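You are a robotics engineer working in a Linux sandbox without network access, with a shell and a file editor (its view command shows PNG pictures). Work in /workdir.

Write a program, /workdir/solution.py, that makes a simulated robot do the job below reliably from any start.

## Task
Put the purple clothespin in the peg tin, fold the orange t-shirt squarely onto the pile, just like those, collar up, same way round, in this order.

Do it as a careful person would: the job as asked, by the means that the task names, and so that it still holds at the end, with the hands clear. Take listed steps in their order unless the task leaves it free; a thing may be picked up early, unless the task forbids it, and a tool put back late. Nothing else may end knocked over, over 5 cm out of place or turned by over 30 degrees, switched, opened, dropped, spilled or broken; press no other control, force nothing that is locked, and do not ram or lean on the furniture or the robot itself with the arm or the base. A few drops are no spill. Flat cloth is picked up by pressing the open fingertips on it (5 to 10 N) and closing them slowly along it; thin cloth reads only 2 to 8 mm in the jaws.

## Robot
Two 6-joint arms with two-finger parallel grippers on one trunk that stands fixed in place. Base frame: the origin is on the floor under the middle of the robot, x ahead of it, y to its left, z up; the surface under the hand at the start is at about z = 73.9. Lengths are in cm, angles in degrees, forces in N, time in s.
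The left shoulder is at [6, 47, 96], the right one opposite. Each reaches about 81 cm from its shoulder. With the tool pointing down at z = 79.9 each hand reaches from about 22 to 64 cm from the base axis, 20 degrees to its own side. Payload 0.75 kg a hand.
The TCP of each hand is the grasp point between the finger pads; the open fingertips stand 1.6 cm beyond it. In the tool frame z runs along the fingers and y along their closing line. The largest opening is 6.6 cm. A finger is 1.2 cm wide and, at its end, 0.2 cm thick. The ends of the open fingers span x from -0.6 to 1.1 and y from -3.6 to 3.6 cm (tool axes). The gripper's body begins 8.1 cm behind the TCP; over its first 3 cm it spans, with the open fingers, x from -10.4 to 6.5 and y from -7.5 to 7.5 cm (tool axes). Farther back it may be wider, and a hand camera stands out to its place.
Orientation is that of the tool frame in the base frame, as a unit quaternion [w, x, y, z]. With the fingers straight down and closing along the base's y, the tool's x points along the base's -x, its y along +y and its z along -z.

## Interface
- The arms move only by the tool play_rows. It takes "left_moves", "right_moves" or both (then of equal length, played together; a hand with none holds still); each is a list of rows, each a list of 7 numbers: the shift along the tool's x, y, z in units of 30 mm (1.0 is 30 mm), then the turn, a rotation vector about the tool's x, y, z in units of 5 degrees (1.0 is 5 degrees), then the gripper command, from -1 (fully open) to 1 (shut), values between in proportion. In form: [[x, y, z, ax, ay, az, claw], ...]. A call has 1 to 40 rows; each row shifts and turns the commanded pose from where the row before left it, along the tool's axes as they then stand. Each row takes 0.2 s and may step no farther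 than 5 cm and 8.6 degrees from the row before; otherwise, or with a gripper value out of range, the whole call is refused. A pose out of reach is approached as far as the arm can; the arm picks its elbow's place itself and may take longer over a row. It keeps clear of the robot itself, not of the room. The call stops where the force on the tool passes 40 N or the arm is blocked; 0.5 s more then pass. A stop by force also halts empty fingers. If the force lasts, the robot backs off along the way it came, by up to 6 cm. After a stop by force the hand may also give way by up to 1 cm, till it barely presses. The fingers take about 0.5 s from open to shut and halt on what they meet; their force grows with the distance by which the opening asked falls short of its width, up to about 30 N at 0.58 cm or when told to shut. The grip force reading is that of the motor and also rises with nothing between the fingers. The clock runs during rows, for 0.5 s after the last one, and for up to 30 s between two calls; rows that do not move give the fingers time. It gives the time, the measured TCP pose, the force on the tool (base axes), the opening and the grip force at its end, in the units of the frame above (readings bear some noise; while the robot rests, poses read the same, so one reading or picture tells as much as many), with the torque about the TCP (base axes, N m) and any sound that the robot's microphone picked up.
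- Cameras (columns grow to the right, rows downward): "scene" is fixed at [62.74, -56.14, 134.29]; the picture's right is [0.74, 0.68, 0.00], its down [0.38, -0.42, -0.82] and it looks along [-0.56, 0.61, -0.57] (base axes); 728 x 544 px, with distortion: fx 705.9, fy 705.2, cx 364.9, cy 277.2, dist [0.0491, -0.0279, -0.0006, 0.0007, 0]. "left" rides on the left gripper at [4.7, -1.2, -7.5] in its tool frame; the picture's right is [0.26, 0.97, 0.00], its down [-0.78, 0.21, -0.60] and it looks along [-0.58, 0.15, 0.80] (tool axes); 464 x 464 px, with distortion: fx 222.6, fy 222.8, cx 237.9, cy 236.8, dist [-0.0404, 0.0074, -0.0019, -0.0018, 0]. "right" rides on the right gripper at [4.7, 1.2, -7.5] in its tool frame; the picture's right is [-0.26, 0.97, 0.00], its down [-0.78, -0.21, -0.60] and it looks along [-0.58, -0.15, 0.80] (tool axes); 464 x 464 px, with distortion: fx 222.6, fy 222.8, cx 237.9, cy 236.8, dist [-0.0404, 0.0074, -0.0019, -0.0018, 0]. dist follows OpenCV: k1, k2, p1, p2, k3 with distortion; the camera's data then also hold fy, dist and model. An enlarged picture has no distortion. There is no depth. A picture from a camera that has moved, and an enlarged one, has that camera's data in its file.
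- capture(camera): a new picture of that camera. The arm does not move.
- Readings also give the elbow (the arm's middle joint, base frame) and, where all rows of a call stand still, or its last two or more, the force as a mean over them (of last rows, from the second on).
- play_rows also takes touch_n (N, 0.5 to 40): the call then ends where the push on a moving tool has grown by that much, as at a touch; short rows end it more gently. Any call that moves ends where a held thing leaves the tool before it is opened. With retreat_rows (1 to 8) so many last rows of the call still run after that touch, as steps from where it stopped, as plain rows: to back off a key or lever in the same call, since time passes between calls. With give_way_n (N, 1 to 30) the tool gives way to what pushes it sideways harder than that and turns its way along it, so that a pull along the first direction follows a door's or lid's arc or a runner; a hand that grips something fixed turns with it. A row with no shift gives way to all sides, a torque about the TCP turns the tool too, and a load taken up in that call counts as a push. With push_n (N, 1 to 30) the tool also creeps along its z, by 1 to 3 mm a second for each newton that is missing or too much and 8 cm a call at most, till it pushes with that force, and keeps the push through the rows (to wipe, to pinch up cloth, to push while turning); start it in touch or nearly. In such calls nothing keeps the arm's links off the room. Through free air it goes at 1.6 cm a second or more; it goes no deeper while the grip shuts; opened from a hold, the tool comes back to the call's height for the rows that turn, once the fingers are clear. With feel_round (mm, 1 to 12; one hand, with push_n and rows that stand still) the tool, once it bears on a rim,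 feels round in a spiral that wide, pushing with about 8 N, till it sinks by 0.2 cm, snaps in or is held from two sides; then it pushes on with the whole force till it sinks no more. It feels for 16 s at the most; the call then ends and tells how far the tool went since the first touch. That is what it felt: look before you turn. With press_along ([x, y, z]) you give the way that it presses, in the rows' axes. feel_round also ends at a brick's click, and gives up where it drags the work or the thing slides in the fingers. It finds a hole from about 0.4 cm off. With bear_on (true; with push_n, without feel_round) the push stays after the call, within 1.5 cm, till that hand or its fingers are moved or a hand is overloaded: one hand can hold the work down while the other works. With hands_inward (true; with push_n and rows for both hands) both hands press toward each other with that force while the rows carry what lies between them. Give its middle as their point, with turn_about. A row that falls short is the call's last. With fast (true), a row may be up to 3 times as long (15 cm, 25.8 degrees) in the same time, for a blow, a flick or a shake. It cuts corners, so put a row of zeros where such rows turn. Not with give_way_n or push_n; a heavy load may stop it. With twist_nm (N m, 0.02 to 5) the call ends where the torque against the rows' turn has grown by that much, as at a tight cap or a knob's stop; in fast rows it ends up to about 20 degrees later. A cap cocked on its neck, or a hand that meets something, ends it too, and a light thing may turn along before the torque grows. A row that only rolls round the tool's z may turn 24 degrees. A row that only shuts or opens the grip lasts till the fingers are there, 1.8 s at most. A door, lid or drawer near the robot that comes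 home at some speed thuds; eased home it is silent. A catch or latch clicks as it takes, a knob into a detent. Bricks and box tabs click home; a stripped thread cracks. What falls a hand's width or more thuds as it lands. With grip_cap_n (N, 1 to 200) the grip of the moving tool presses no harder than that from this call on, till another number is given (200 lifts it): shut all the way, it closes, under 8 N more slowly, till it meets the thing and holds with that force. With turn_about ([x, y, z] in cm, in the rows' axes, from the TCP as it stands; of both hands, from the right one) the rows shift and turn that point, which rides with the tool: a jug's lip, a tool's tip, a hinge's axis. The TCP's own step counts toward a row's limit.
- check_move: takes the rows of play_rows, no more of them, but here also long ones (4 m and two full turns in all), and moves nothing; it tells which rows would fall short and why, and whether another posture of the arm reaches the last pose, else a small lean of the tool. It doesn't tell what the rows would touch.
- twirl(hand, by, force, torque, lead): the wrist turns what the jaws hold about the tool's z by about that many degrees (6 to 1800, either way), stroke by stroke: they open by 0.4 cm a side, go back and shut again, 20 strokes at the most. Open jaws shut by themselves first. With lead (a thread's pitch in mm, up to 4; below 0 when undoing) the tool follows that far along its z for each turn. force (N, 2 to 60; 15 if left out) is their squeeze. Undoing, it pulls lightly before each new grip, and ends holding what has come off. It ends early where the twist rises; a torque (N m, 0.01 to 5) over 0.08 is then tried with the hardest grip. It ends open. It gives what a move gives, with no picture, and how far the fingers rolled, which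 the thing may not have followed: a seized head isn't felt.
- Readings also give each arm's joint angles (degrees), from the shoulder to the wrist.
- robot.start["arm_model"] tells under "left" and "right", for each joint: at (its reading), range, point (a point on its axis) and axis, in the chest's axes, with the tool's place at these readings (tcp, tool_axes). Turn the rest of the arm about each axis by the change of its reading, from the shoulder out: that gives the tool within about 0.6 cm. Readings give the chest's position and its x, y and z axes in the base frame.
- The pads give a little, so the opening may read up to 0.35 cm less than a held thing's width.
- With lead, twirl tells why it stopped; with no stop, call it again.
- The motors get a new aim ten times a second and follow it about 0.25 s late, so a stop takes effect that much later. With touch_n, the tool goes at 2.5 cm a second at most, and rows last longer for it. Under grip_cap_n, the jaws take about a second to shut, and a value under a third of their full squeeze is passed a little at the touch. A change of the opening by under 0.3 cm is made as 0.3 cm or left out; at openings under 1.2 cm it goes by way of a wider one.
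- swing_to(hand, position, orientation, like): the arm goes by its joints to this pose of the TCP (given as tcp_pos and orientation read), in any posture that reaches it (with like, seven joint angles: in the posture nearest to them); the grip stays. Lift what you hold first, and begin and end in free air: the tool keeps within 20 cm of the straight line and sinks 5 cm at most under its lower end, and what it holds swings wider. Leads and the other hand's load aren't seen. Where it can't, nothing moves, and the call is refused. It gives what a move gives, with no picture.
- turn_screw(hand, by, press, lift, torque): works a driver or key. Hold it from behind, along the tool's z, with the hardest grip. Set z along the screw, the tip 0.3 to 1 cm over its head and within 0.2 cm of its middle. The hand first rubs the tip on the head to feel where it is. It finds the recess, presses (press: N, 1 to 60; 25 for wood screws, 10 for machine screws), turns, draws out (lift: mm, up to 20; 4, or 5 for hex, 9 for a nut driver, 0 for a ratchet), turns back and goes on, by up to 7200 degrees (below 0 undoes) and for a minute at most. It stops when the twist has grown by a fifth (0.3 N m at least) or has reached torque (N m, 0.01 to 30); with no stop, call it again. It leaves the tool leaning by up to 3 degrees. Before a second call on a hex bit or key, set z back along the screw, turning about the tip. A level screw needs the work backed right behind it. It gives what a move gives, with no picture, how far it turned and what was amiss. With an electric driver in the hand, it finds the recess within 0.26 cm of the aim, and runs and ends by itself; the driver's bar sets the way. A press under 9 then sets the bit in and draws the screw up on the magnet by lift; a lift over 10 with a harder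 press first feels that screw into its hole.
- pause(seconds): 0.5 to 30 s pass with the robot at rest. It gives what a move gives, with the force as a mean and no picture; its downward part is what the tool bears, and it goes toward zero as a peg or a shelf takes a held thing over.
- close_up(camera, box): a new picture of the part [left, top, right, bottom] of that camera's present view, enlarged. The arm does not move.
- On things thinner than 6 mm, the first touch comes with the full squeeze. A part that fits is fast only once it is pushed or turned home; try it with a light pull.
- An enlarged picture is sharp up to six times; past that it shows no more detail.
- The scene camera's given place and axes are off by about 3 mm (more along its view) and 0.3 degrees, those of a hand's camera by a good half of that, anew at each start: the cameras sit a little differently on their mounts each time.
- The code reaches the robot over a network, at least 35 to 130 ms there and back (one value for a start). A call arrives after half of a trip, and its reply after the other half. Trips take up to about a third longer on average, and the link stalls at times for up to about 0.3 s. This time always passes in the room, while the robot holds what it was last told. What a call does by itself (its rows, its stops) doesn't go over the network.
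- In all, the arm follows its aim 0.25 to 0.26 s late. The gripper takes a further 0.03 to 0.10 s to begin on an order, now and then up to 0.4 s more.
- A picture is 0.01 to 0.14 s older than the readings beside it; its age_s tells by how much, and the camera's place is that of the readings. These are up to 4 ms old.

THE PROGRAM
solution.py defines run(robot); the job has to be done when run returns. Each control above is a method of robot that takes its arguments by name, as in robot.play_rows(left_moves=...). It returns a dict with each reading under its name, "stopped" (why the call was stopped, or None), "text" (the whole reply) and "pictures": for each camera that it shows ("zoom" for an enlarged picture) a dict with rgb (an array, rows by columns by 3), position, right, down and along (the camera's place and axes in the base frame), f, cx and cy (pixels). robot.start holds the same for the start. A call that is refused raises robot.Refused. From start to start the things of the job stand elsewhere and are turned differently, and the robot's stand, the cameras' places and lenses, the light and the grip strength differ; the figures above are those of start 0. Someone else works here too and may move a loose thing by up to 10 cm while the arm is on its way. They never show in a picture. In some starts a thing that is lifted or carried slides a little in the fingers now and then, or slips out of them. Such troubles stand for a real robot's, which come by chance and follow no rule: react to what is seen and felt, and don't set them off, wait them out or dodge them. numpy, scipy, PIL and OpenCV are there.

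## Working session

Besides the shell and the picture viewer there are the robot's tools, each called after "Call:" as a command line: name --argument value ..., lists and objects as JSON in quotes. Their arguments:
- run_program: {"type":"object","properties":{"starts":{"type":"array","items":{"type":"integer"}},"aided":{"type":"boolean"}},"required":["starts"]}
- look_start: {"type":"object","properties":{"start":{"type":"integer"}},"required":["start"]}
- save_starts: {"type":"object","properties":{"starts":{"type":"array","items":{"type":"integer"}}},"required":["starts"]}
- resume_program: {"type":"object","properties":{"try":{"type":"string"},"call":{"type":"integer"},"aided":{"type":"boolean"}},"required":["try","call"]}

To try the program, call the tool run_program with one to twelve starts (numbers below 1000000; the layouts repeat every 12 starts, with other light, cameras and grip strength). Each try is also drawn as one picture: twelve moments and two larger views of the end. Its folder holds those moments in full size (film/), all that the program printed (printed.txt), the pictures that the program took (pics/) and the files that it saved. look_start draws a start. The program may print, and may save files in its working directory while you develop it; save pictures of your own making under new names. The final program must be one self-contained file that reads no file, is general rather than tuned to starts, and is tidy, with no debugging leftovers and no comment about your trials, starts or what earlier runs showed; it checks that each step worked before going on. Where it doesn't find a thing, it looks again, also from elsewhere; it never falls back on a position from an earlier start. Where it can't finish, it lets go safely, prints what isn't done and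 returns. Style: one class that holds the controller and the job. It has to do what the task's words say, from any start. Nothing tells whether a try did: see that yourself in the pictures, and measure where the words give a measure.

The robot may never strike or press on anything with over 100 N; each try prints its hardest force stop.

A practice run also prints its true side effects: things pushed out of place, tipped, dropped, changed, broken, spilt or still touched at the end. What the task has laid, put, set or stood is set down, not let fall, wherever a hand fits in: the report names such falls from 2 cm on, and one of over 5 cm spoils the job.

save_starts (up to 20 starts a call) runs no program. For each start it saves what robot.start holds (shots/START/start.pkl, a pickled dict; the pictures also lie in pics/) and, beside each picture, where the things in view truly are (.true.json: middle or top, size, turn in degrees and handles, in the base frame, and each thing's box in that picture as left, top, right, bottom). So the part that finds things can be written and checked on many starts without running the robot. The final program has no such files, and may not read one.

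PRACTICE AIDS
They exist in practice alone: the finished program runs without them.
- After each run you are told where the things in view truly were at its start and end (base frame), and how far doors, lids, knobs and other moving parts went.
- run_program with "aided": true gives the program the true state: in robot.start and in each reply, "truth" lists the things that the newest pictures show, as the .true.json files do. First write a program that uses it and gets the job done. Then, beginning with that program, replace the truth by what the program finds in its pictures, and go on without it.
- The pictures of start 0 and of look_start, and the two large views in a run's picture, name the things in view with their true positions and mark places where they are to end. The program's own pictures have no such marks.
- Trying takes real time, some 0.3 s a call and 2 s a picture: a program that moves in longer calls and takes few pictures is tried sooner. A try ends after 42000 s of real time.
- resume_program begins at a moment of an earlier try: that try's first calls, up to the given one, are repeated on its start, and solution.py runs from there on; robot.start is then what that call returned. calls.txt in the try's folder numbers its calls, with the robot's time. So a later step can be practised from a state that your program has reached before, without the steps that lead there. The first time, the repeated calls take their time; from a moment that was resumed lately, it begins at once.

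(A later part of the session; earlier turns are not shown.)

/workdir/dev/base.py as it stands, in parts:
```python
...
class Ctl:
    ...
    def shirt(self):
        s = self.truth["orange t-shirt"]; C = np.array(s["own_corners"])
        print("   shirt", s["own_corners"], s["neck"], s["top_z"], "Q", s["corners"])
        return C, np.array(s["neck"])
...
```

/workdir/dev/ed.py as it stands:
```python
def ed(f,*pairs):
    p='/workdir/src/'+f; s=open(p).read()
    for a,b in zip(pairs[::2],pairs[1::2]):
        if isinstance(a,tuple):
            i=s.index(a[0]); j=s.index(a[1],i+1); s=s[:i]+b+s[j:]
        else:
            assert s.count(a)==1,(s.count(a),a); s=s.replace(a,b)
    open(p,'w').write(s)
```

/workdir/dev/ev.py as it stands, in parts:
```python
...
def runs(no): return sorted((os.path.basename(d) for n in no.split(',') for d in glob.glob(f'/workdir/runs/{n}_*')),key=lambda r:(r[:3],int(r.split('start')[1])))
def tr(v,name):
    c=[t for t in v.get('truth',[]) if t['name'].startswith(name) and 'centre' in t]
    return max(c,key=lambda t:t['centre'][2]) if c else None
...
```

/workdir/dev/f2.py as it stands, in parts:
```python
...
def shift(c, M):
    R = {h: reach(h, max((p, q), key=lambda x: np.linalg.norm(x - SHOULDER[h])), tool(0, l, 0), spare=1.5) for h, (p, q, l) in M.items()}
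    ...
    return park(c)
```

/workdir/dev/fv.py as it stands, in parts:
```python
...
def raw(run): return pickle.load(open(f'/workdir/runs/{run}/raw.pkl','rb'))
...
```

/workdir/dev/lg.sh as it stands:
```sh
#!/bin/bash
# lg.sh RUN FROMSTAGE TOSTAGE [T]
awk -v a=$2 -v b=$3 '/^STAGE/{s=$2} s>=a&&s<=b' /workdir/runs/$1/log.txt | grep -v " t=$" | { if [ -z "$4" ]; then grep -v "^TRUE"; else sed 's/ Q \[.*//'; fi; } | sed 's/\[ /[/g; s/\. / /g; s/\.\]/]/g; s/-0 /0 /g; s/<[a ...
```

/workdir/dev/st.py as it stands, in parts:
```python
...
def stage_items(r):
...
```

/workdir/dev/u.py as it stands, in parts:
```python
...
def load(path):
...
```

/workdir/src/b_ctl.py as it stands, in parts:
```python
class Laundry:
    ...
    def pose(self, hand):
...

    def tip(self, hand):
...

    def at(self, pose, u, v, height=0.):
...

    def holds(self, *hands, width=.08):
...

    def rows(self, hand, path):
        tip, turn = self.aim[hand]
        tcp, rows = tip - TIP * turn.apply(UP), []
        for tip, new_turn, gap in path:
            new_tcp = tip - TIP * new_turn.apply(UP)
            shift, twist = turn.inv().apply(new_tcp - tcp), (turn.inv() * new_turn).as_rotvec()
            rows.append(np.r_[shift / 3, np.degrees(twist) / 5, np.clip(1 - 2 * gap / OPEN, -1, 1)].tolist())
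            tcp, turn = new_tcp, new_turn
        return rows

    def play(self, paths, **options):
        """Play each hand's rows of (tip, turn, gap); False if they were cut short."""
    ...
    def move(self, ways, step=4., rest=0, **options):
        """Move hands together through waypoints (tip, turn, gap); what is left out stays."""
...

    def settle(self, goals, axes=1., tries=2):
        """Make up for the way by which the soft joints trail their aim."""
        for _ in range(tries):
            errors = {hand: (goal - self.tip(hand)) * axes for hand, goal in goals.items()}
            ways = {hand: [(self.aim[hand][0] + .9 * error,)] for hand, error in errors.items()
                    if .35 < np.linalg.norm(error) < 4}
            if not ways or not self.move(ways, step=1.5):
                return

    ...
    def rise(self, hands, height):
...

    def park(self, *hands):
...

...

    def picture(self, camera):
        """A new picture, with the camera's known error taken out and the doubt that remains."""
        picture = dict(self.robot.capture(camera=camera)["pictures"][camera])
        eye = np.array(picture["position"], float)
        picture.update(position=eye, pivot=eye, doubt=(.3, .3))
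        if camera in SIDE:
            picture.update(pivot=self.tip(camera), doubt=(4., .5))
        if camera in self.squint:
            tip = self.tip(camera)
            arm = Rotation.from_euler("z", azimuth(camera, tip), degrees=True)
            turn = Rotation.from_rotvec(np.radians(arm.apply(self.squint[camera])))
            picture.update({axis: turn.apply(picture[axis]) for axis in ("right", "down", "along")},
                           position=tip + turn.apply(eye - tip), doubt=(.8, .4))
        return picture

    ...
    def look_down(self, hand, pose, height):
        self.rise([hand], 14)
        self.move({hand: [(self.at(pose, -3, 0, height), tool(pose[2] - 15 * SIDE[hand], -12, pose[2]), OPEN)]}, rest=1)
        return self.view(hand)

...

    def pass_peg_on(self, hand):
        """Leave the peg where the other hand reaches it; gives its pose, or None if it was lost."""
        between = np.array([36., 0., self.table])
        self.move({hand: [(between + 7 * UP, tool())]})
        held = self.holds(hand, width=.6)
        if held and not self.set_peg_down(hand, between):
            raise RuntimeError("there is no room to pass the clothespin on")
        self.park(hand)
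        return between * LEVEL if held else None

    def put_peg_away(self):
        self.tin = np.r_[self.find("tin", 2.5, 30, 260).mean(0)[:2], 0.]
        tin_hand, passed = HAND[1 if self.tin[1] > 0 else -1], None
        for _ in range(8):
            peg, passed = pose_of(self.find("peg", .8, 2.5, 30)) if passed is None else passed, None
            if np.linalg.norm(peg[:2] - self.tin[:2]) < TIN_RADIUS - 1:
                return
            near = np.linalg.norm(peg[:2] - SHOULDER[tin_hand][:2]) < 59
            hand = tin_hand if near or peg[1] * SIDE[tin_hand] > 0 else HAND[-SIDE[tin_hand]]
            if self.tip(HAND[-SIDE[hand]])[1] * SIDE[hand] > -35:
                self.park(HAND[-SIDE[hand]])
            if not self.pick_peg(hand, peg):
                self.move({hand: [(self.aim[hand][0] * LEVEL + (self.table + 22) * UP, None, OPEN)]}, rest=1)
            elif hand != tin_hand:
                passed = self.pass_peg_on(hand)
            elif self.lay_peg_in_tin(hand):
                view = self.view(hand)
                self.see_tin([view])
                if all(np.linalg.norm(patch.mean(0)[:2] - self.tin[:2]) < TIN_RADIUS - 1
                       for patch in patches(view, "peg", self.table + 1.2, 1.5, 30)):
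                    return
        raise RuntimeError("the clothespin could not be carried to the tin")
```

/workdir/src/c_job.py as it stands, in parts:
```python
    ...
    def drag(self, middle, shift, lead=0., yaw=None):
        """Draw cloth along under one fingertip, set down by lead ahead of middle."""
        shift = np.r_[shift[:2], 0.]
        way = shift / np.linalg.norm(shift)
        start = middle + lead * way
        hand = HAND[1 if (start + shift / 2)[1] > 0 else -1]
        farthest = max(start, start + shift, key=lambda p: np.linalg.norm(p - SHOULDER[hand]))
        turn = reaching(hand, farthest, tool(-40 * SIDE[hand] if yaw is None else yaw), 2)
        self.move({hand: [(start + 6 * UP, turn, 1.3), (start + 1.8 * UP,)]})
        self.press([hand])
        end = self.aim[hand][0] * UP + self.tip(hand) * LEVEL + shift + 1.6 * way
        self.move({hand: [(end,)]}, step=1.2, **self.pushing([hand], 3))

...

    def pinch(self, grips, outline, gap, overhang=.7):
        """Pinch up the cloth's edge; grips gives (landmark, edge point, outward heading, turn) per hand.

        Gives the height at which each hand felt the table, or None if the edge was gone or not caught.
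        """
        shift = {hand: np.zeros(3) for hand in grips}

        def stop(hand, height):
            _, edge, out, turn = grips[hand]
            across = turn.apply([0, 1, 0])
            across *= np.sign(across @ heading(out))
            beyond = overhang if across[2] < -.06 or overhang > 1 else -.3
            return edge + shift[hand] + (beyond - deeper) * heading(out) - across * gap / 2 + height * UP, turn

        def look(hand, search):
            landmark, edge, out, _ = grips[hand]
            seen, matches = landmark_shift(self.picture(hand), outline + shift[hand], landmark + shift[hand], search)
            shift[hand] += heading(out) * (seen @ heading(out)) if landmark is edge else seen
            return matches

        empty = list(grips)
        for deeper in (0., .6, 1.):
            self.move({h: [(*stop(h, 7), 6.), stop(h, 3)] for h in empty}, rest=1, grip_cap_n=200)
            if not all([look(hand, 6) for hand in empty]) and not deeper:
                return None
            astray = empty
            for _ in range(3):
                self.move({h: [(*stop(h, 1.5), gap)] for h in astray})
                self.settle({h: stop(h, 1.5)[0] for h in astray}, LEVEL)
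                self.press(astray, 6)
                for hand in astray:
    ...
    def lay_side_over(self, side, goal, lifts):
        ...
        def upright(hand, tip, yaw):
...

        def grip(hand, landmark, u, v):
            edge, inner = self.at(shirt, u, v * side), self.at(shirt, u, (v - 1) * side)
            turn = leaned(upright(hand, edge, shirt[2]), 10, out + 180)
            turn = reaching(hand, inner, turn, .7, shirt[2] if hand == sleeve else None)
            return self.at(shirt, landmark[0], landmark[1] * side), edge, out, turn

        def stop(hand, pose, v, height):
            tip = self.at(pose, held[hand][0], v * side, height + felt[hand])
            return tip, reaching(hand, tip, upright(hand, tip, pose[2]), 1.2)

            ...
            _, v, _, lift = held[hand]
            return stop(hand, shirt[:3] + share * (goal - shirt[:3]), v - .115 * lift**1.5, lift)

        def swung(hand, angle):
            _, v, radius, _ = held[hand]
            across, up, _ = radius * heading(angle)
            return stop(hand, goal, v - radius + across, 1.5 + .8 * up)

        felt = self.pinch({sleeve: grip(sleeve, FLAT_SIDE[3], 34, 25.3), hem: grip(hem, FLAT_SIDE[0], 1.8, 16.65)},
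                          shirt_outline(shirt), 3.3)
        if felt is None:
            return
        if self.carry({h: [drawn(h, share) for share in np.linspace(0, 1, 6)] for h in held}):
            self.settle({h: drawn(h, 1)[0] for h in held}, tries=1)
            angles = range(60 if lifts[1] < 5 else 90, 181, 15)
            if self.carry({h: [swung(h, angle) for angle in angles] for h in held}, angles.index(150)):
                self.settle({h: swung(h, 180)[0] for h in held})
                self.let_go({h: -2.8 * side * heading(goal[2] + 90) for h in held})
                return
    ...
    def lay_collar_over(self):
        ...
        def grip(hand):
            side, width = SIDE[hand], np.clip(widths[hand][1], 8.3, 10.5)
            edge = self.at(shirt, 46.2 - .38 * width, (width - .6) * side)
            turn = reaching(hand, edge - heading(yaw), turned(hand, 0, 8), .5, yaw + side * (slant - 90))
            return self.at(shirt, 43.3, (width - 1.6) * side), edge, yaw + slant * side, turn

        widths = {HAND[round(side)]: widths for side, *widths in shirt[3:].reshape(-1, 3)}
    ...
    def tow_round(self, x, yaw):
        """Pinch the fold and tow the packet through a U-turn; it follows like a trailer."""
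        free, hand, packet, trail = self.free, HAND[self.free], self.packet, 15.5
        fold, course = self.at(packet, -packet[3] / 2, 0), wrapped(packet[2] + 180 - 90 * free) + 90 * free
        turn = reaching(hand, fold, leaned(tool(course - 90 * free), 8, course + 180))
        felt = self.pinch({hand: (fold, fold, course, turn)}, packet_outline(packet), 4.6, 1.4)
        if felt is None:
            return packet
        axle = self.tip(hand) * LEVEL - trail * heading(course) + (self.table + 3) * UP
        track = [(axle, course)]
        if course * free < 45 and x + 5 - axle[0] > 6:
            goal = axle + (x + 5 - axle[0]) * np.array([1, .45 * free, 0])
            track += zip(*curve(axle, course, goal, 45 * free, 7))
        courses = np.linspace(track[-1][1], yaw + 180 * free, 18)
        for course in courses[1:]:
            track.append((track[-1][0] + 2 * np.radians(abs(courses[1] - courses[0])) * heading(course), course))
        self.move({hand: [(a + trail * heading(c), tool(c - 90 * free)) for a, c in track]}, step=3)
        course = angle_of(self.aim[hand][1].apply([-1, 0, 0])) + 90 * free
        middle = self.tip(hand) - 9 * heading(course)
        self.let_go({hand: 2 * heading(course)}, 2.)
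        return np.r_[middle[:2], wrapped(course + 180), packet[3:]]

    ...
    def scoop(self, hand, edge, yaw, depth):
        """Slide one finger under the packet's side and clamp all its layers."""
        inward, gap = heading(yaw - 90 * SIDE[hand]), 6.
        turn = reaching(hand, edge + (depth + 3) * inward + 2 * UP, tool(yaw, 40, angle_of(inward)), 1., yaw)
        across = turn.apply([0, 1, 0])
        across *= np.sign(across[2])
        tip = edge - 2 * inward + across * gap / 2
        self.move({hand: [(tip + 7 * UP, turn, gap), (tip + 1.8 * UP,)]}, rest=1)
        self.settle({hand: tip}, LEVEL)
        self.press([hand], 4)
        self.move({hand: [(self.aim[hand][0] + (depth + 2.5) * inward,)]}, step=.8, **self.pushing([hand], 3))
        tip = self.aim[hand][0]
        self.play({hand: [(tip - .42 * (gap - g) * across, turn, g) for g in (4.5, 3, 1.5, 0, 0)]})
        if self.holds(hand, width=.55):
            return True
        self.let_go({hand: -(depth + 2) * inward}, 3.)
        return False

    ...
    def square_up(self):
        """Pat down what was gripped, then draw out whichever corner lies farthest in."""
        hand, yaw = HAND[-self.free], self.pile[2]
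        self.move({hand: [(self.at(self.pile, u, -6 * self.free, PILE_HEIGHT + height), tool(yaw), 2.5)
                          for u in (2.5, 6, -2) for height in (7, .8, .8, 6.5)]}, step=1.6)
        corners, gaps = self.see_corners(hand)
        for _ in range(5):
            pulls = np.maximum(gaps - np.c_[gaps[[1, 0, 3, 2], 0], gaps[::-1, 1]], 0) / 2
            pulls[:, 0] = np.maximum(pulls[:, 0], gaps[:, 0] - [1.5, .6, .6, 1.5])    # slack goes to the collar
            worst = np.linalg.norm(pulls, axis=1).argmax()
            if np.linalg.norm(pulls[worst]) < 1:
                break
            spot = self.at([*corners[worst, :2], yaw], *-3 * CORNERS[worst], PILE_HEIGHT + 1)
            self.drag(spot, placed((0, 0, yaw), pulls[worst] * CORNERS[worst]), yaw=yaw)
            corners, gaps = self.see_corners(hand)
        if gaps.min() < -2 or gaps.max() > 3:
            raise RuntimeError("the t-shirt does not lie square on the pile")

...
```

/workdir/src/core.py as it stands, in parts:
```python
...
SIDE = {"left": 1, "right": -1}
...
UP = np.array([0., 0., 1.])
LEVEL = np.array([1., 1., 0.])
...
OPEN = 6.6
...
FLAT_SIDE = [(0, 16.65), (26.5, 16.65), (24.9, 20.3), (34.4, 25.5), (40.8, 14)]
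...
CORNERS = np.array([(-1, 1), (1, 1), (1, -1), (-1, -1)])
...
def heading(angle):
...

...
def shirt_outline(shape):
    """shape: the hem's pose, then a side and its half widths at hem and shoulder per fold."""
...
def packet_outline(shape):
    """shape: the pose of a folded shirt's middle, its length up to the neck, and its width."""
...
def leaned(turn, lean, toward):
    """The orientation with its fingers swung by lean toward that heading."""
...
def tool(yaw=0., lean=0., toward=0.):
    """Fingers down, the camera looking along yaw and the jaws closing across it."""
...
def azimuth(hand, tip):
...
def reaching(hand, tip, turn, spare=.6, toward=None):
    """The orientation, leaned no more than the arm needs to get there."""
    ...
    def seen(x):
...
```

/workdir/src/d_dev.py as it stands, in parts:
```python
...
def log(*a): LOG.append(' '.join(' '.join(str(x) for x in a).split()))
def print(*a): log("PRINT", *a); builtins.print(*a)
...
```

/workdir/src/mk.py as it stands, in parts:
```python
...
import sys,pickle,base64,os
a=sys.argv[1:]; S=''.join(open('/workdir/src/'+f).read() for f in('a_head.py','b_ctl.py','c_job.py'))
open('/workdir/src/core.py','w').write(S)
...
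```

View /workdir/pics/a.png

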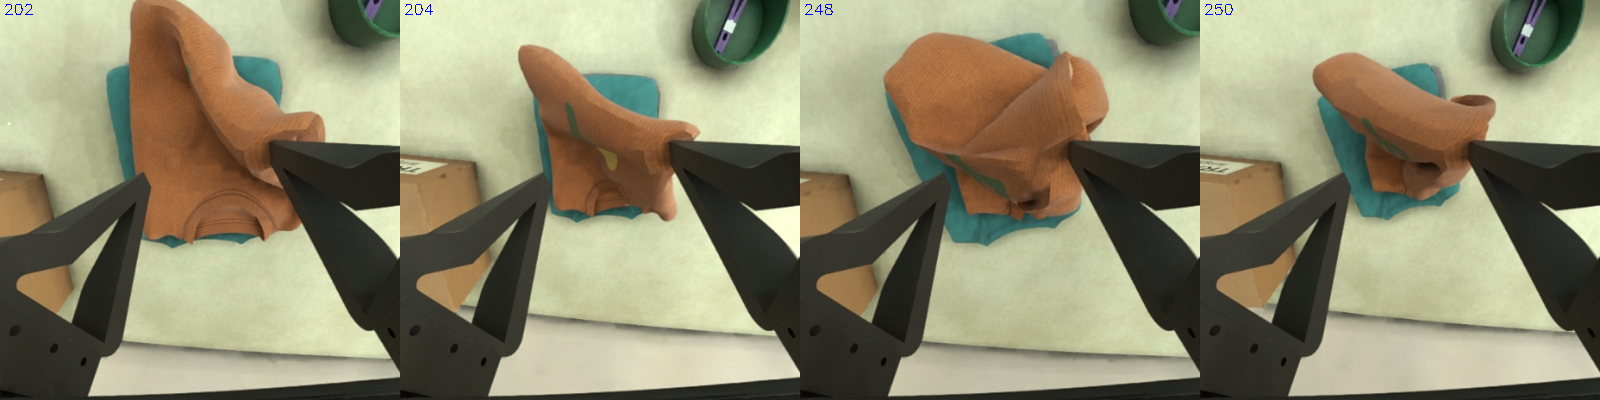

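```bash
cd /workdir/dev; cat > x33.py <<'E'
from st import *
from scipy.spatial.transform import Rotation as R
A=[]
for r in runs('043,045,047,051,055'):
    p=f'/workdir/runs/{r}/log.txt'
    S=pickle.load(open(f'/workdir/runs/{r}/states.pkl','rb'))
    if 2 not in S: continue
    sq=pickle.loads(S[2][1])['squint']; W=dict((k,v) for k,v in raw(r) if isinstance(k,int))
    st=0; prev=''; seen=set()
    for l in open(p):
        if l.startswith('STAGE'): st=int(l.split()[1])
        if not(l[0].isdigit() and 'g=' in l): continue
        n=int(l.split()[0]); name=l.split()[1].split('<')[0]
        if name=='pinch' and prev=='press' and st<5:
            for h in ('left','right'):
                v=W[n]
                if f'| {h[0]} ' in l and v[h+'_finger_gap']<1.5 and (st,h) not in seen:
                    seen.add((st,h)); w,x,y,z=v[h+'_orientation']; T=R.from_quat([x,y,z,w]); tip=np.array(v[h+'_tcp_pos'])
                    E=R.from_rotvec(np.radians(R.from_euler('z',core.azimuth(h,tip),degrees=True).apply(sq[h])))
                    out=core.heading({1:-90,2:90,3:38*core.SIDE[h],4:0}[st]); a=T.apply([0,1,0]); a*=np.sign(a@out)
                    g=min(v[h+'_finger_gap'],W[n+1][h+'_finger_gap'])
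                    A.append((st,h[0],r[9:],-np.degrees(np.arcsin(a[2])),-np.degrees(np.arcsin(E.apply(a)[2])),g))
        prev=name
for k in sorted({a[:2] for a in A}):
    B=[a for a in A if a[:2]==k]; t=np.array([a[3:] for a in B])
    print(k,len(B),f'read {t[:,0].mean():.1f}±{t[:,0].std():.1f} true {t[:,1].mean():.1f}±{t[:,1].std():.1f} corr {np.corrcoef(t[:,1],np.minimum(t[:,2],.35))[0,1]:.2f}','empty:',[(a[2],round(a[4],1)) for a in B if a[5]<.08])
E
python3 x33.py | sed 's/np.float64//g'
```

```text
(1, 'l') 57 read 5.0±1.3 true 4.4±1.4 corr -0.63 empty: [('1204', (5.9)), ('2408', (6.3)), ('2410', (4.6)), ('15608', (6.6)), ('15608', (6.3)), ('39610', (8.4)), ('48002', (5.2)), ('61204', (5.1)), ('940015', (5.7))]
(1, 'r') 57 read 10.5±0.3 true 10.0±2.6 corr 0.02 empty: [('1208', (7.6)), ('77778', (7.2))]
(2, 'l') 57 read 10.6±0.4 true 10.6±2.4 corr -0.46 empty: []
(2, 'r') 57 read 3.9±2.7 true 3.3±3.5 corr -0.49 empty: [('1209', (6.4)), ('2406', (6.6)), ('2407', (2.3)), ('371005', (11.0)), ('18189', (5.9))]
(3, 'l') 56 read 8.0±0.7 true 7.4±2.7 corr 0.15 empty: []
(3, 'r') 56 read 7.8±0.8 true 6.3±2.7 corr -0.08 empty: [('1205', (6.7)), ('2405', (9.1)), ('18189', (7.5))]
(4, 'l') 55 read -5.0±3.2 true -5.8±3.9 corr 0.51 empty: [('2411', (-18.0))]
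```

```bash
cd /workdir/dev; cat > x34.py <<'E'
from st import *
A=[]
for r in runs('043,045,047,051,055'):
    I=stage_items(r)
    if 3 not in I: continue
    g=[[float(x) for x in re.findall(r'g=([\d.]+)',l)] for l in open(f'/workdir/runs/{r}/log.txt') if 'carry<lay_side_over' in l]
    f1=[v for k,v in I[1] if k=='fit'][-1]['res'][0]; f2=[v for k,v in I[2] if k=='fit'][-1]['res'][0]; f3=[v for k,v in I[3] if k=='fit' and v['outline']=='packet_outline'][-1]['res'][0]
    A.append((int(r[:3]),g[0][0],g[-1][1],f1[4],f1[5],*f2[4:6],*f2[7:9],*f3[3:5]))
A=np.array(A); np.set_printoptions(precision=2)
for name,m in (('thin1',A[:,1]<.225),('thick1',A[:,1]>=.225),('thin2',A[:,2]<.24),('thick2',A[:,2]>=.24),('old',A[:,0]<50),('new',A[:,0]>50)): print(name,m.sum(),A[m,3:].mean(0),A[m,3:].std(0))
print(np.sort(A[:,-1])); print(np.sort(A[:,-2]))
E
python3 x34.py
```

```text
thin1 45 [ 7.42  9.09  8.22  8.56  8.67  8.85 21.67 17.82] [0.91 0.47 0.66 0.5  0.69 0.46 0.3  0.56]
thick1 11 [ 6.45  9.44  7.66  9.09  9.38  9.15 21.66 18.66] [0.72 0.59 0.47 0.59 0.52 0.53 0.35 1.26]
thin2 33 [ 7.03  9.13  8.12  8.69  9.22  8.96 21.65 18.26] [0.98 0.57 0.68 0.63 0.49 0.51 0.27 0.89]
thick2 23 [ 7.52  9.19  8.09  8.62  8.21  8.84 21.7  17.6 ] [0.84 0.42 0.63 0.43 0.54 0.46 0.36 0.51]
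old 34 [ 7.27  9.2   8.11  8.72  8.7   8.91 21.64 17.93] [0.89 0.45 0.69 0.5  0.6  0.43 0.3  0.58]
new 22 [ 7.15  9.1   8.12  8.57  8.97  8.91 21.72 18.08] [1.03 0.6  0.61 0.63 0.84 0.58 0.33 1.08]
[16.86 16.95 17.01 17.03 17.12 17.13 17.17 17.19 17.23 17.24 17.34 17.35 17.39 17.41 17.5  17.55 17.55 17.6  17.62 17.65 17.74 17.76 17.79 17.82 17.83 17.83 17.85 17.86 17.89 17.93 17.96 18.   18.02
 18.04 18.06 18.15 18.19 18.2  18.21 18.22 18.31 18.34 18.35 18.46 18.51 18.52 18.53 18.57 18.65 18.68 18.73 18.75 18.88 19.05 19.58 22.25]
[20.98 21.08 21.1  21.23 21.24 21.26 21.33 21.35 21.37 21.37 21.37 21.41 21.43 21.44 21.46 21.47 21.5  21.51 21.53 21.54 21.59 21.6  21.6  21.61 21.63 21.63 21.63 21.64 21.64 21.69 21.69 21.7  21.71
 21.73 21.75 21.76 21.77 21.78 21.82 21.85 21.85 21.86 21.86 21.91 21.94 21.94 21.95 21.95 21.98 22.03 22.16 22.22 22.23 22.25 22.29 22.4 ]
```

```bash
cd /workdir/dev; cat > x35.py <<'E'
from ev import *
for i,r in enumerate(runs('051,055')):
    R=[v for k,v in raw(r) if isinstance(k,int)]
    s=[tr(v,'orange') for v in R if tr(v,'orange')][-1]
    if i==0: print(s); print([tr(v,'folded') for v in R if tr(v,'folded')][-1])
    print(r[9:],{k:s[k] for k in s if k in('size','width','length','extent')},end=' ')
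E
python3 x35.py
```

```text
{'name': 'orange t-shirt', 'centre': [52.5, -40.2, 80.1], 'corners': [[46.7, -51.8, 80.3], [65.1, -43.4, 78.9], [59.6, -27.4, 80.0], [39.8, -36.9, 79.5]], 'top_z': 82.8, 'own_corners': [[56.8, -33.9, 80.2], [58.3, -39.0, 79.7], [54.8, -35.9, 80.6], [60.2, -42.3, 81.3]], 'lies_open': 0.27, 'neck': [62.6, -35.6, 79.0]}
{'name': 'folded child t-shirt', 'centre': [53.0, -40.2, 77.8], 'size': [18.9, 22.9, 2.1], 'yaw': -66.0, 'tilt': 0, 'foot_top_z': [76.7, 78.8]}
1206 {} 2405 {} 2411 {} 15608 {} 39610 {} 48002 {} 61204 {} 270009 {} 360000 {} 371005 {} 593007 {} 940015 {} 18189 {} 55503 {} 77778 {} 123457 {} 240007 {} 333329 {} 480010 {} 654320 {} 700008 {} 812342 {} 900004 {} 999995 {} 
```

```bash
cd /workdir/dev; cat >> x33.py <<'E'
for k in ((1,'l'),(2,'r')): print(' '.join(f'{a[3]:.0f}/{a[4]:.1f}:{a[5]*100:.0f}' for a in sorted((a for a in A if a[:2]==k),key=lambda a:a[4])))
E
python3 x33.py | tail -2
```

```text
3/2.0:19 4/2.0:22 4/2.4:27 5/2.7:21 4/2.7:20 4/2.8:20 4/3.0:22 5/3.1:26 5/3.1:28 3/3.1:20 3/3.1:20 5/3.2:23 3/3.2:22 5/3.3:22 7/3.3:20 5/3.3:23 2/3.3:51 5/3.4:21 2/3.4:21 5/3.4:22 5/3.4:19 4/3.5:21 5/3.6:22 6/3.7:22 6/3.7:23 5/3.8:20 5/4.0:22 6/4.4:22 6/4.4:22 5/4.5:19 6/4.6:22 4/4.6:0 7/4.7:20 5/4.7:18 4/4.7:18 5/4.9:24 5/5.0:18 5/5.1:0 6/5.1:24 6/5.2:20 6/5.2:0 7/5.3:19 6/5.4:24 5/5.6:18 5/5.7:0 2/5.8:10 6/5.9:19 5/5.9:0 7/6.0:18 6/6.0:14 5/6.2:20 3/6.3:0 2/6.3:0 7/6.5:17 3/6.6:0 8/6.8:12 6/8.4:0
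-3/-6.4:15 -2/-5.0:15 -0/-3.2:35 -1/-2.4:41 -0/-2.3:27 0/-1.9:55 1/-1.0:31 2/-0.4:20 2/-0.0:45 2/0.1:41 1/0.4:51 2/0.5:30 2/0.6:36 1/1.5:37 1/1.5:25 3/1.8:23 4/1.9:29 3/1.9:46 5/2.0:26 4/2.1:21 3/2.2:22 2/2.3:0 6/2.3:21 4/2.7:20 6/2.8:24 5/2.8:27 7/3.2:23 4/3.2:23 5/3.4:24 7/3.6:19 5/3.7:25 2/3.7:38 4/3.8:24 2/3.9:13 5/4.5:20 5/4.8:15 7/4.8:37 7/4.9:21 3/4.9:20 6/5.0:26 7/5.2:32 5/5.4:31 3/5.8:17 3/5.9:0 9/5.9:20 5/6.2:22 4/6.4:16 4/6.4:6 7/6.6:0 7/7.3:18 5/7.4:20 10/8.2:13 6/8.3:16 6/8.5:20 7/9.1:14 7/9.1:11 9/11.0:0
```

```bash
cd /workdir/dev; python3 - <<'E'
from ed import ed
ed('b_ctl.py',
"""    def settle(self, goals""",
'''    def approach(self, ways, **options):
        """Move through free air; a stretched arm that falls short is drawn in and tries again."""
        for _ in range(3):
            if self.move(ways, rest=1, **options):
                return
            self.move({h: [(self.tip(h) - 3 * heading(azimuth(h, self.tip(h))) + 3 * UP,)] for h in ways}, step=1.5)
        raise RuntimeError("a hand cannot get to the cloth")

    def settle(self, goals''',
"""    def picture(self, camera):""",
'''    def hand_error(self, hand, tip):
        """The rotation vector in degrees by which a hand at that place truly differs from its reading."""
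        return Rotation.from_euler("z", azimuth(hand, tip), degrees=True).apply(self.squint[hand])

    def picture(self, camera):''',
"""            arm = Rotation.from_euler("z", azimuth(camera, tip), degrees=True)
            turn = Rotation.from_rotvec(np.radians(arm.apply(self.squint[camera])))
""","""            turn = Rotation.from_rotvec(np.radians(self.hand_error(camera, tip)))
""",
"""        self.rise([hand], 14)
        self.move({hand: [(self.at(pose, -3, 0, height), tool(pose[2] - 15 * SIDE[hand], -12, pose[2]), OPEN)]}, rest=1)
""","""        tip, turn = self.at(pose, -3, 0, height), tool(pose[2] - 15 * SIDE[hand], -12, pose[2])
        self.rise([hand], 14)
        self.move({hand: [(tip, reaching(hand, tip, turn, 1.), OPEN)]}, rest=1)
""",
("    def pass_peg_on","    def put_peg_away"),
'''    def pass_peg_on(self, hand):
        """Lay the peg lightly where the other hand reaches it; gives its pose, or None if it was lost."""
        between = np.array([36., 0., self.table + 1.2])
        self.move({hand: [(between + 6 * UP, tool())]})
        held = self.holds(hand, width=.6)
        if held:
            self.move({hand: [(between,)]}, step=1.5)
            self.settle({hand: between}, tries=1)
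            self.move({hand: [(None, None, 2.8)]}, rest=2)
        self.park(hand)
        return between * LEVEL if held else None

''')
ed('c_job.py',
"self.move({hand: [(start + 6 * UP, turn, 1.3), (start + 1.8 * UP,)]})","self.approach({hand: [(start + 6 * UP, turn, 2.2), (start + 1.8 * UP,)]})",
'''    def pinch(self, grips, outline, gap, overhang=.7):
        """Pinch up the cloth's edge; grips gives (landmark, edge point, outward heading, turn) per hand.
''','''    def pinch(self, grips, outline, gap):
        """Pinch up the cloth; each hand's grip is (landmark, edge point, outward heading, turn, overhang).
''',
"            _, edge, out, turn = grips[hand]\n","            _, edge, out, turn, overhang = grips[hand]\n",
"""            beyond = overhang if across[2] < -.06 or overhang > 1 else -.3
            return edge + shift[hand] + (beyond - deeper)""","""            return edge + shift[hand] + (overhang - deeper)""",
"landmark, edge, out, _ = grips[hand]","landmark, edge, out = grips[hand][:3]",
"self.move({h: [(*stop(h, 7), 6.), stop(h, 3)] for h in empty}, rest=1, grip_cap_n=200)","self.approach({h: [(*stop(h, 7), 6.), stop(h, 3)] for h in empty}, grip_cap_n=200)",
("        def grip(hand, landmark, u, v):","        def stop(hand, pose, v, height):"),
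'''        def grip(hand, landmark, u, v, tilt):
            edge, inner = self.at(shirt, u, v * side), self.at(shirt, u, (v - 1) * side)
            error = self.hand_error(hand, edge) @ heading(out + 90)
            turn = leaned(upright(hand, edge, shirt[2]), tilt - error, out + 180)
            turn = reaching(hand, inner, turn, .7, shirt[2] if hand == sleeve else None)
            outer_finger_low = error - np.degrees(turn.apply(UP) @ heading(out)) > 1.7
            return self.at(shirt, landmark[0], landmark[1] * side), edge, out, turn, .7 if outer_finger_low else -.3

''',
"""        felt = self.pinch({sleeve: grip(sleeve, FLAT_SIDE[3], 34, 25.3), hem: grip(hem, FLAT_SIDE[0], 1.8, 16.65)},
                          shirt_outline(shirt), 3.3)
""","""        felt = self.pinch({sleeve: grip(sleeve, FLAT_SIDE[3], 34, 25.3, 10),
                           hem: grip(hem, FLAT_SIDE[0], 1.8, 16.65, 3.3)}, shirt_outline(shirt), 3.3)
""",
"edge, yaw + slant * side, turn\n","edge, yaw + slant * side, turn, .7\n",
"(fold, fold, course, turn)}, packet_outline(packet), 4.6, 1.4)","(fold, fold, course, turn, 1.4)}, packet_outline(packet), 4.6)",
"self.move({hand: [(tip + 7 * UP, turn, gap), (tip + 1.8 * UP,)]}, rest=1)","self.approach({hand: [(tip + 7 * UP, turn, gap), (tip + 1.8 * UP,)]})",
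"""        tip = self.aim[hand][0]
        self.play({hand: [(tip - .42""","""        tip, turn = self.aim[hand]
        self.play({hand: [(tip - .42""",
"pulls[worst] * CORNERS[worst]), yaw=yaw)","pulls[worst] * CORNERS[worst]), yaw=yaw + 20 * self.free)")
E
cd ..; X=x_dry.py python3 src/mk.py dev && python3 dev/fake.py 7 | tail -5; grep -E "STAGE|PRINT" /tmp/log.txt | cut -c1-200; dev/lg.sh 055_start18189 3 3 | grep -v -E "rise|survey|settle" | sed 's/| l [^|]*|/|/' | head -32 | cut -c1-120
```

```text
  File "/workdir/solution.py", line 455, in hand_error
    return Rotation.from_euler("z", azimuth(hand, tip), degrees=True).apply(self.squint[hand])
                                                                            ~~~~~~~~~~~^^^^^^
KeyError: 'right'

STAGE 0 peg call 0 table 73.9 squint w=0
STAGE 1 fold_first_side call 0 table 73.9 squint w=0
PRINT ir/solution.py", line 744, in lay_side_over felt = self.pinch({sleeve: grip(sleeve, FLAT_SIDE[3], 34, 25.3, 10), ~~~~^^^^^^^^^^^^^^^^^^^^^^^^^^^^^^^^^^^^ File "/workdir/solution.py", line 725, i
STAGE 3 fold_in_half call 154 table 73.65 squint [0.5 -1.6 1.4] [-0.3 2.5 -3.7] w=973
155 pinch t=173.1 | r [61.3 -6.7 77.7] d=[0.3 0 0.7] l=32 F=[-5 -3 2] g=6.0/0
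LM [0.7 0.1]
LM [0.4 0 ]
158 pinch t=174.5 | r [61.5 -6.6 75.6] d=[0.1 0.1 0.2] l=32 F=[-5 -2 2] g=3.99/0
161 press t=177.6 | r [61.7 -6.5 74.9] d=[0.4 0.2 -0.5] l=33 F=[-5 -2 2] g=3.99/0
162 press t=178.8 | r [61.9 -6.4 75 ] d=[0.7 0.2 0.7] l=33 F=[-7 -4 3] g=3.99/0
LM [0.1 0 ]
LM [-0.2 -0.4]
165 pinch t=182.6 | r [62.3 -5.8 75.4] d=[1.1 0.8 1 ] l=35 F=[-8 -5 5] g=0.0/26
166 pinch t=183.9 | r [62.9 -5.3 77.9] d=[0.6 0.6 0.1] l=36 F=[-13 -8 4] g=0.0/26
167 pinch t=185.3 | r [60.7 -6.2 75.5] d=[0.2 0.4 -2.6] l=33 F=[-1 -1 1] g=5.97/0
LM [1 0.5]
169 pinch t=186.7 | r [61.5 -5.6 76.1] d=[0 0.5 -0.4] l=33 F=[-7 -4 1] g=4.48/0
172 press t=189.8 | r [61.9 -5.9 75.7] d=[0.2 0.9 -0.3] l=34 F=[-3 -2 3] g=4.48/0
LM [-0.1 0.1]
174 pinch t=191.6 | r [62.2 -5.8 76.1] d=[0.5 1.1 1 ] l=34 F=[-7 -4 2] g=0.0/26
175 pinch t=193.0 | r [62.5 -5.3 78.1] d=[0.3 0.5 -0.4] l=35 F=[-10 -6 2] g=0.0/26
176 pinch t=194.3 | r [61.1 -5.1 77.4] d=[0.2 0.4 -1.3] l=33 F=[1 1 0] g=6.04/0
LM [0 0.2]
178 pinch t=195.3 | r [60.9 -5.2 76.1] d=[0 0.2 -1.2] l=32 F=[-4 -4 1] g=5.05/0
179 press t=196.9 | r [61.3 -4.9 75.8] d=[0.4 0.5 -0.8] l=33 F=[-7 -4 3] g=5.05/0
180 press t=198.1 | r [61.5 -4.8 76.1] d=[0.6 0.5 0.8] l=34 F=[-10 -6 3] g=5.05/0
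LM [0 0.1]
182 pinch t=199.5 | r [61.5 -4.7 76.1] d=[0.6 0.6 0.6] l=34 F=[-10 -7 4] g=0.0/24
183 pinch t=200.9 | r [62 -4.3 78.8] d=[0.5 0.5 0.3] l=34 F=[-10 -6 2] g=0.0/24
184 let_go t=203.1 | r [62.3 -5.3 79.4] d=[-0.5 0.5 -3.1] l=34 F=[-2 -2 -1] g=2.51/0
FIT shirt [19.9 2.6 -1.3 -1 8.1 8.6 1 6.5 9.5] cov 1.00 out 0.00 guess [19.3 1.6 -1.1]
190 pinch t=214.6 | r [61.8 -5.4 77.3] d=[0.1 0.2 0.4] l=36 F=[-3 -1 0] g=5.97/0
LM [0.6 -0.2]
LM [0.9 -0.2]
193 pinch t=216.0 | r [62.2 -5.1 75.6] d=[-0.3 0.7 0.2] l=37 F=[-5 -3 2] g=3.99/0
```

```bash
cd /workdir && ls src dev | head -100 && cat src/x_dry.py && cat src/mk.py
```

```text
dev:
al.py
base.py
cal.py
col.py
cv.py
e1.py
e2.py
e3.py
ed.py
ev.py
f1.py
f2.py
fake.py
fv.py
lg.sh
mk.sh
mont.py
piles.py
pnp.py
ps.py
pv.py
s2.sh
s3.sh
show.sh
sn.py
sq.py
st.py
t1.py
tm.py
tm2.py
top.py
tow.pkl
tw.py
u.py
vis.py
x1.py
x10.py
x11.py
x12.py
x13.py
x14.py
x15.py
x16.py
x17.py
x18.py
x19.py
x2.py
x20.py
x21.py
x3.py
x30.py
x31.py
x32.py
x33.py
x34.py
x35.py
x4.py
x5.py
x6.py
x7.py
x8.py
x9.py
yw.py
yw2.py
zs.py

src:
a_head.py
b_ctl.py
c_job.py
core.py
d_dev.py
mk.py
old_c_job_tug.txt
x_chk.py
x_dry.py
x_look.py
x_snap.py
x_t.py
Dev.holds = lambda s, *h, **k: True
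_sp = Laundry.see_pile
def see_pile(s): s.pile = np.array([48.7, -42.5, -3, 21.4, 18.9])
Dev.see_pile = see_pile
def see_flat(s): s.survey(); s.shirt = np.array([19.9, .7, -1.])
Dev.see_flat_shirt = see_flat
def see_shirt(s, guess, views=None): s.shirt = np.array(guess, float); views or s.survey(); return True
Dev.see_shirt = see_shirt
def see_packet(s, guess, views=None, h=0): s.packet = np.array(guess, float) + [0, 0, 8 * (h > 0), 0, 0]; return True
Dev.see_packet = see_packet
def peg(s): s.tin = np.array([25, -35., 0])
Dev.put_peg_away = peg
landmark_shift = lambda *a: (np.zeros(3), True)
"""mk.py final | mk.py dev [LAST] | mk.py RUN STAGE [LAST]"""
import sys,pickle,base64,os
a=sys.argv[1:]; S=''.join(open('/workdir/src/'+f).read() for f in('a_head.py','b_ctl.py','c_job.py'))
open('/workdir/src/core.py','w').write(S)
if a[0]!='final':
    S+=open('/workdir/src/d_dev.py').read()
    if a[0]=='dev': S+=f"BASE=0;FIRST=0;LAST={a[1] if a[1:] else 99};STATE=None\n"
    else:
        n,st=pickle.load(open(f'/workdir/runs/{a[0]}/states.pkl','rb'))[int(a[1])]; print('resume at call',n)
        S+=f"BASE={n};FIRST={a[1]};LAST={a[2] if a[2:] else 99};STATE={base64.b64encode(st)!r}\n"
    if os.environ.get('X'): S+=open('/workdir/src/'+os.environ['X']).read()
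open('/workdir/solution.py','w').write(S); compile(S,'s','exec')
```

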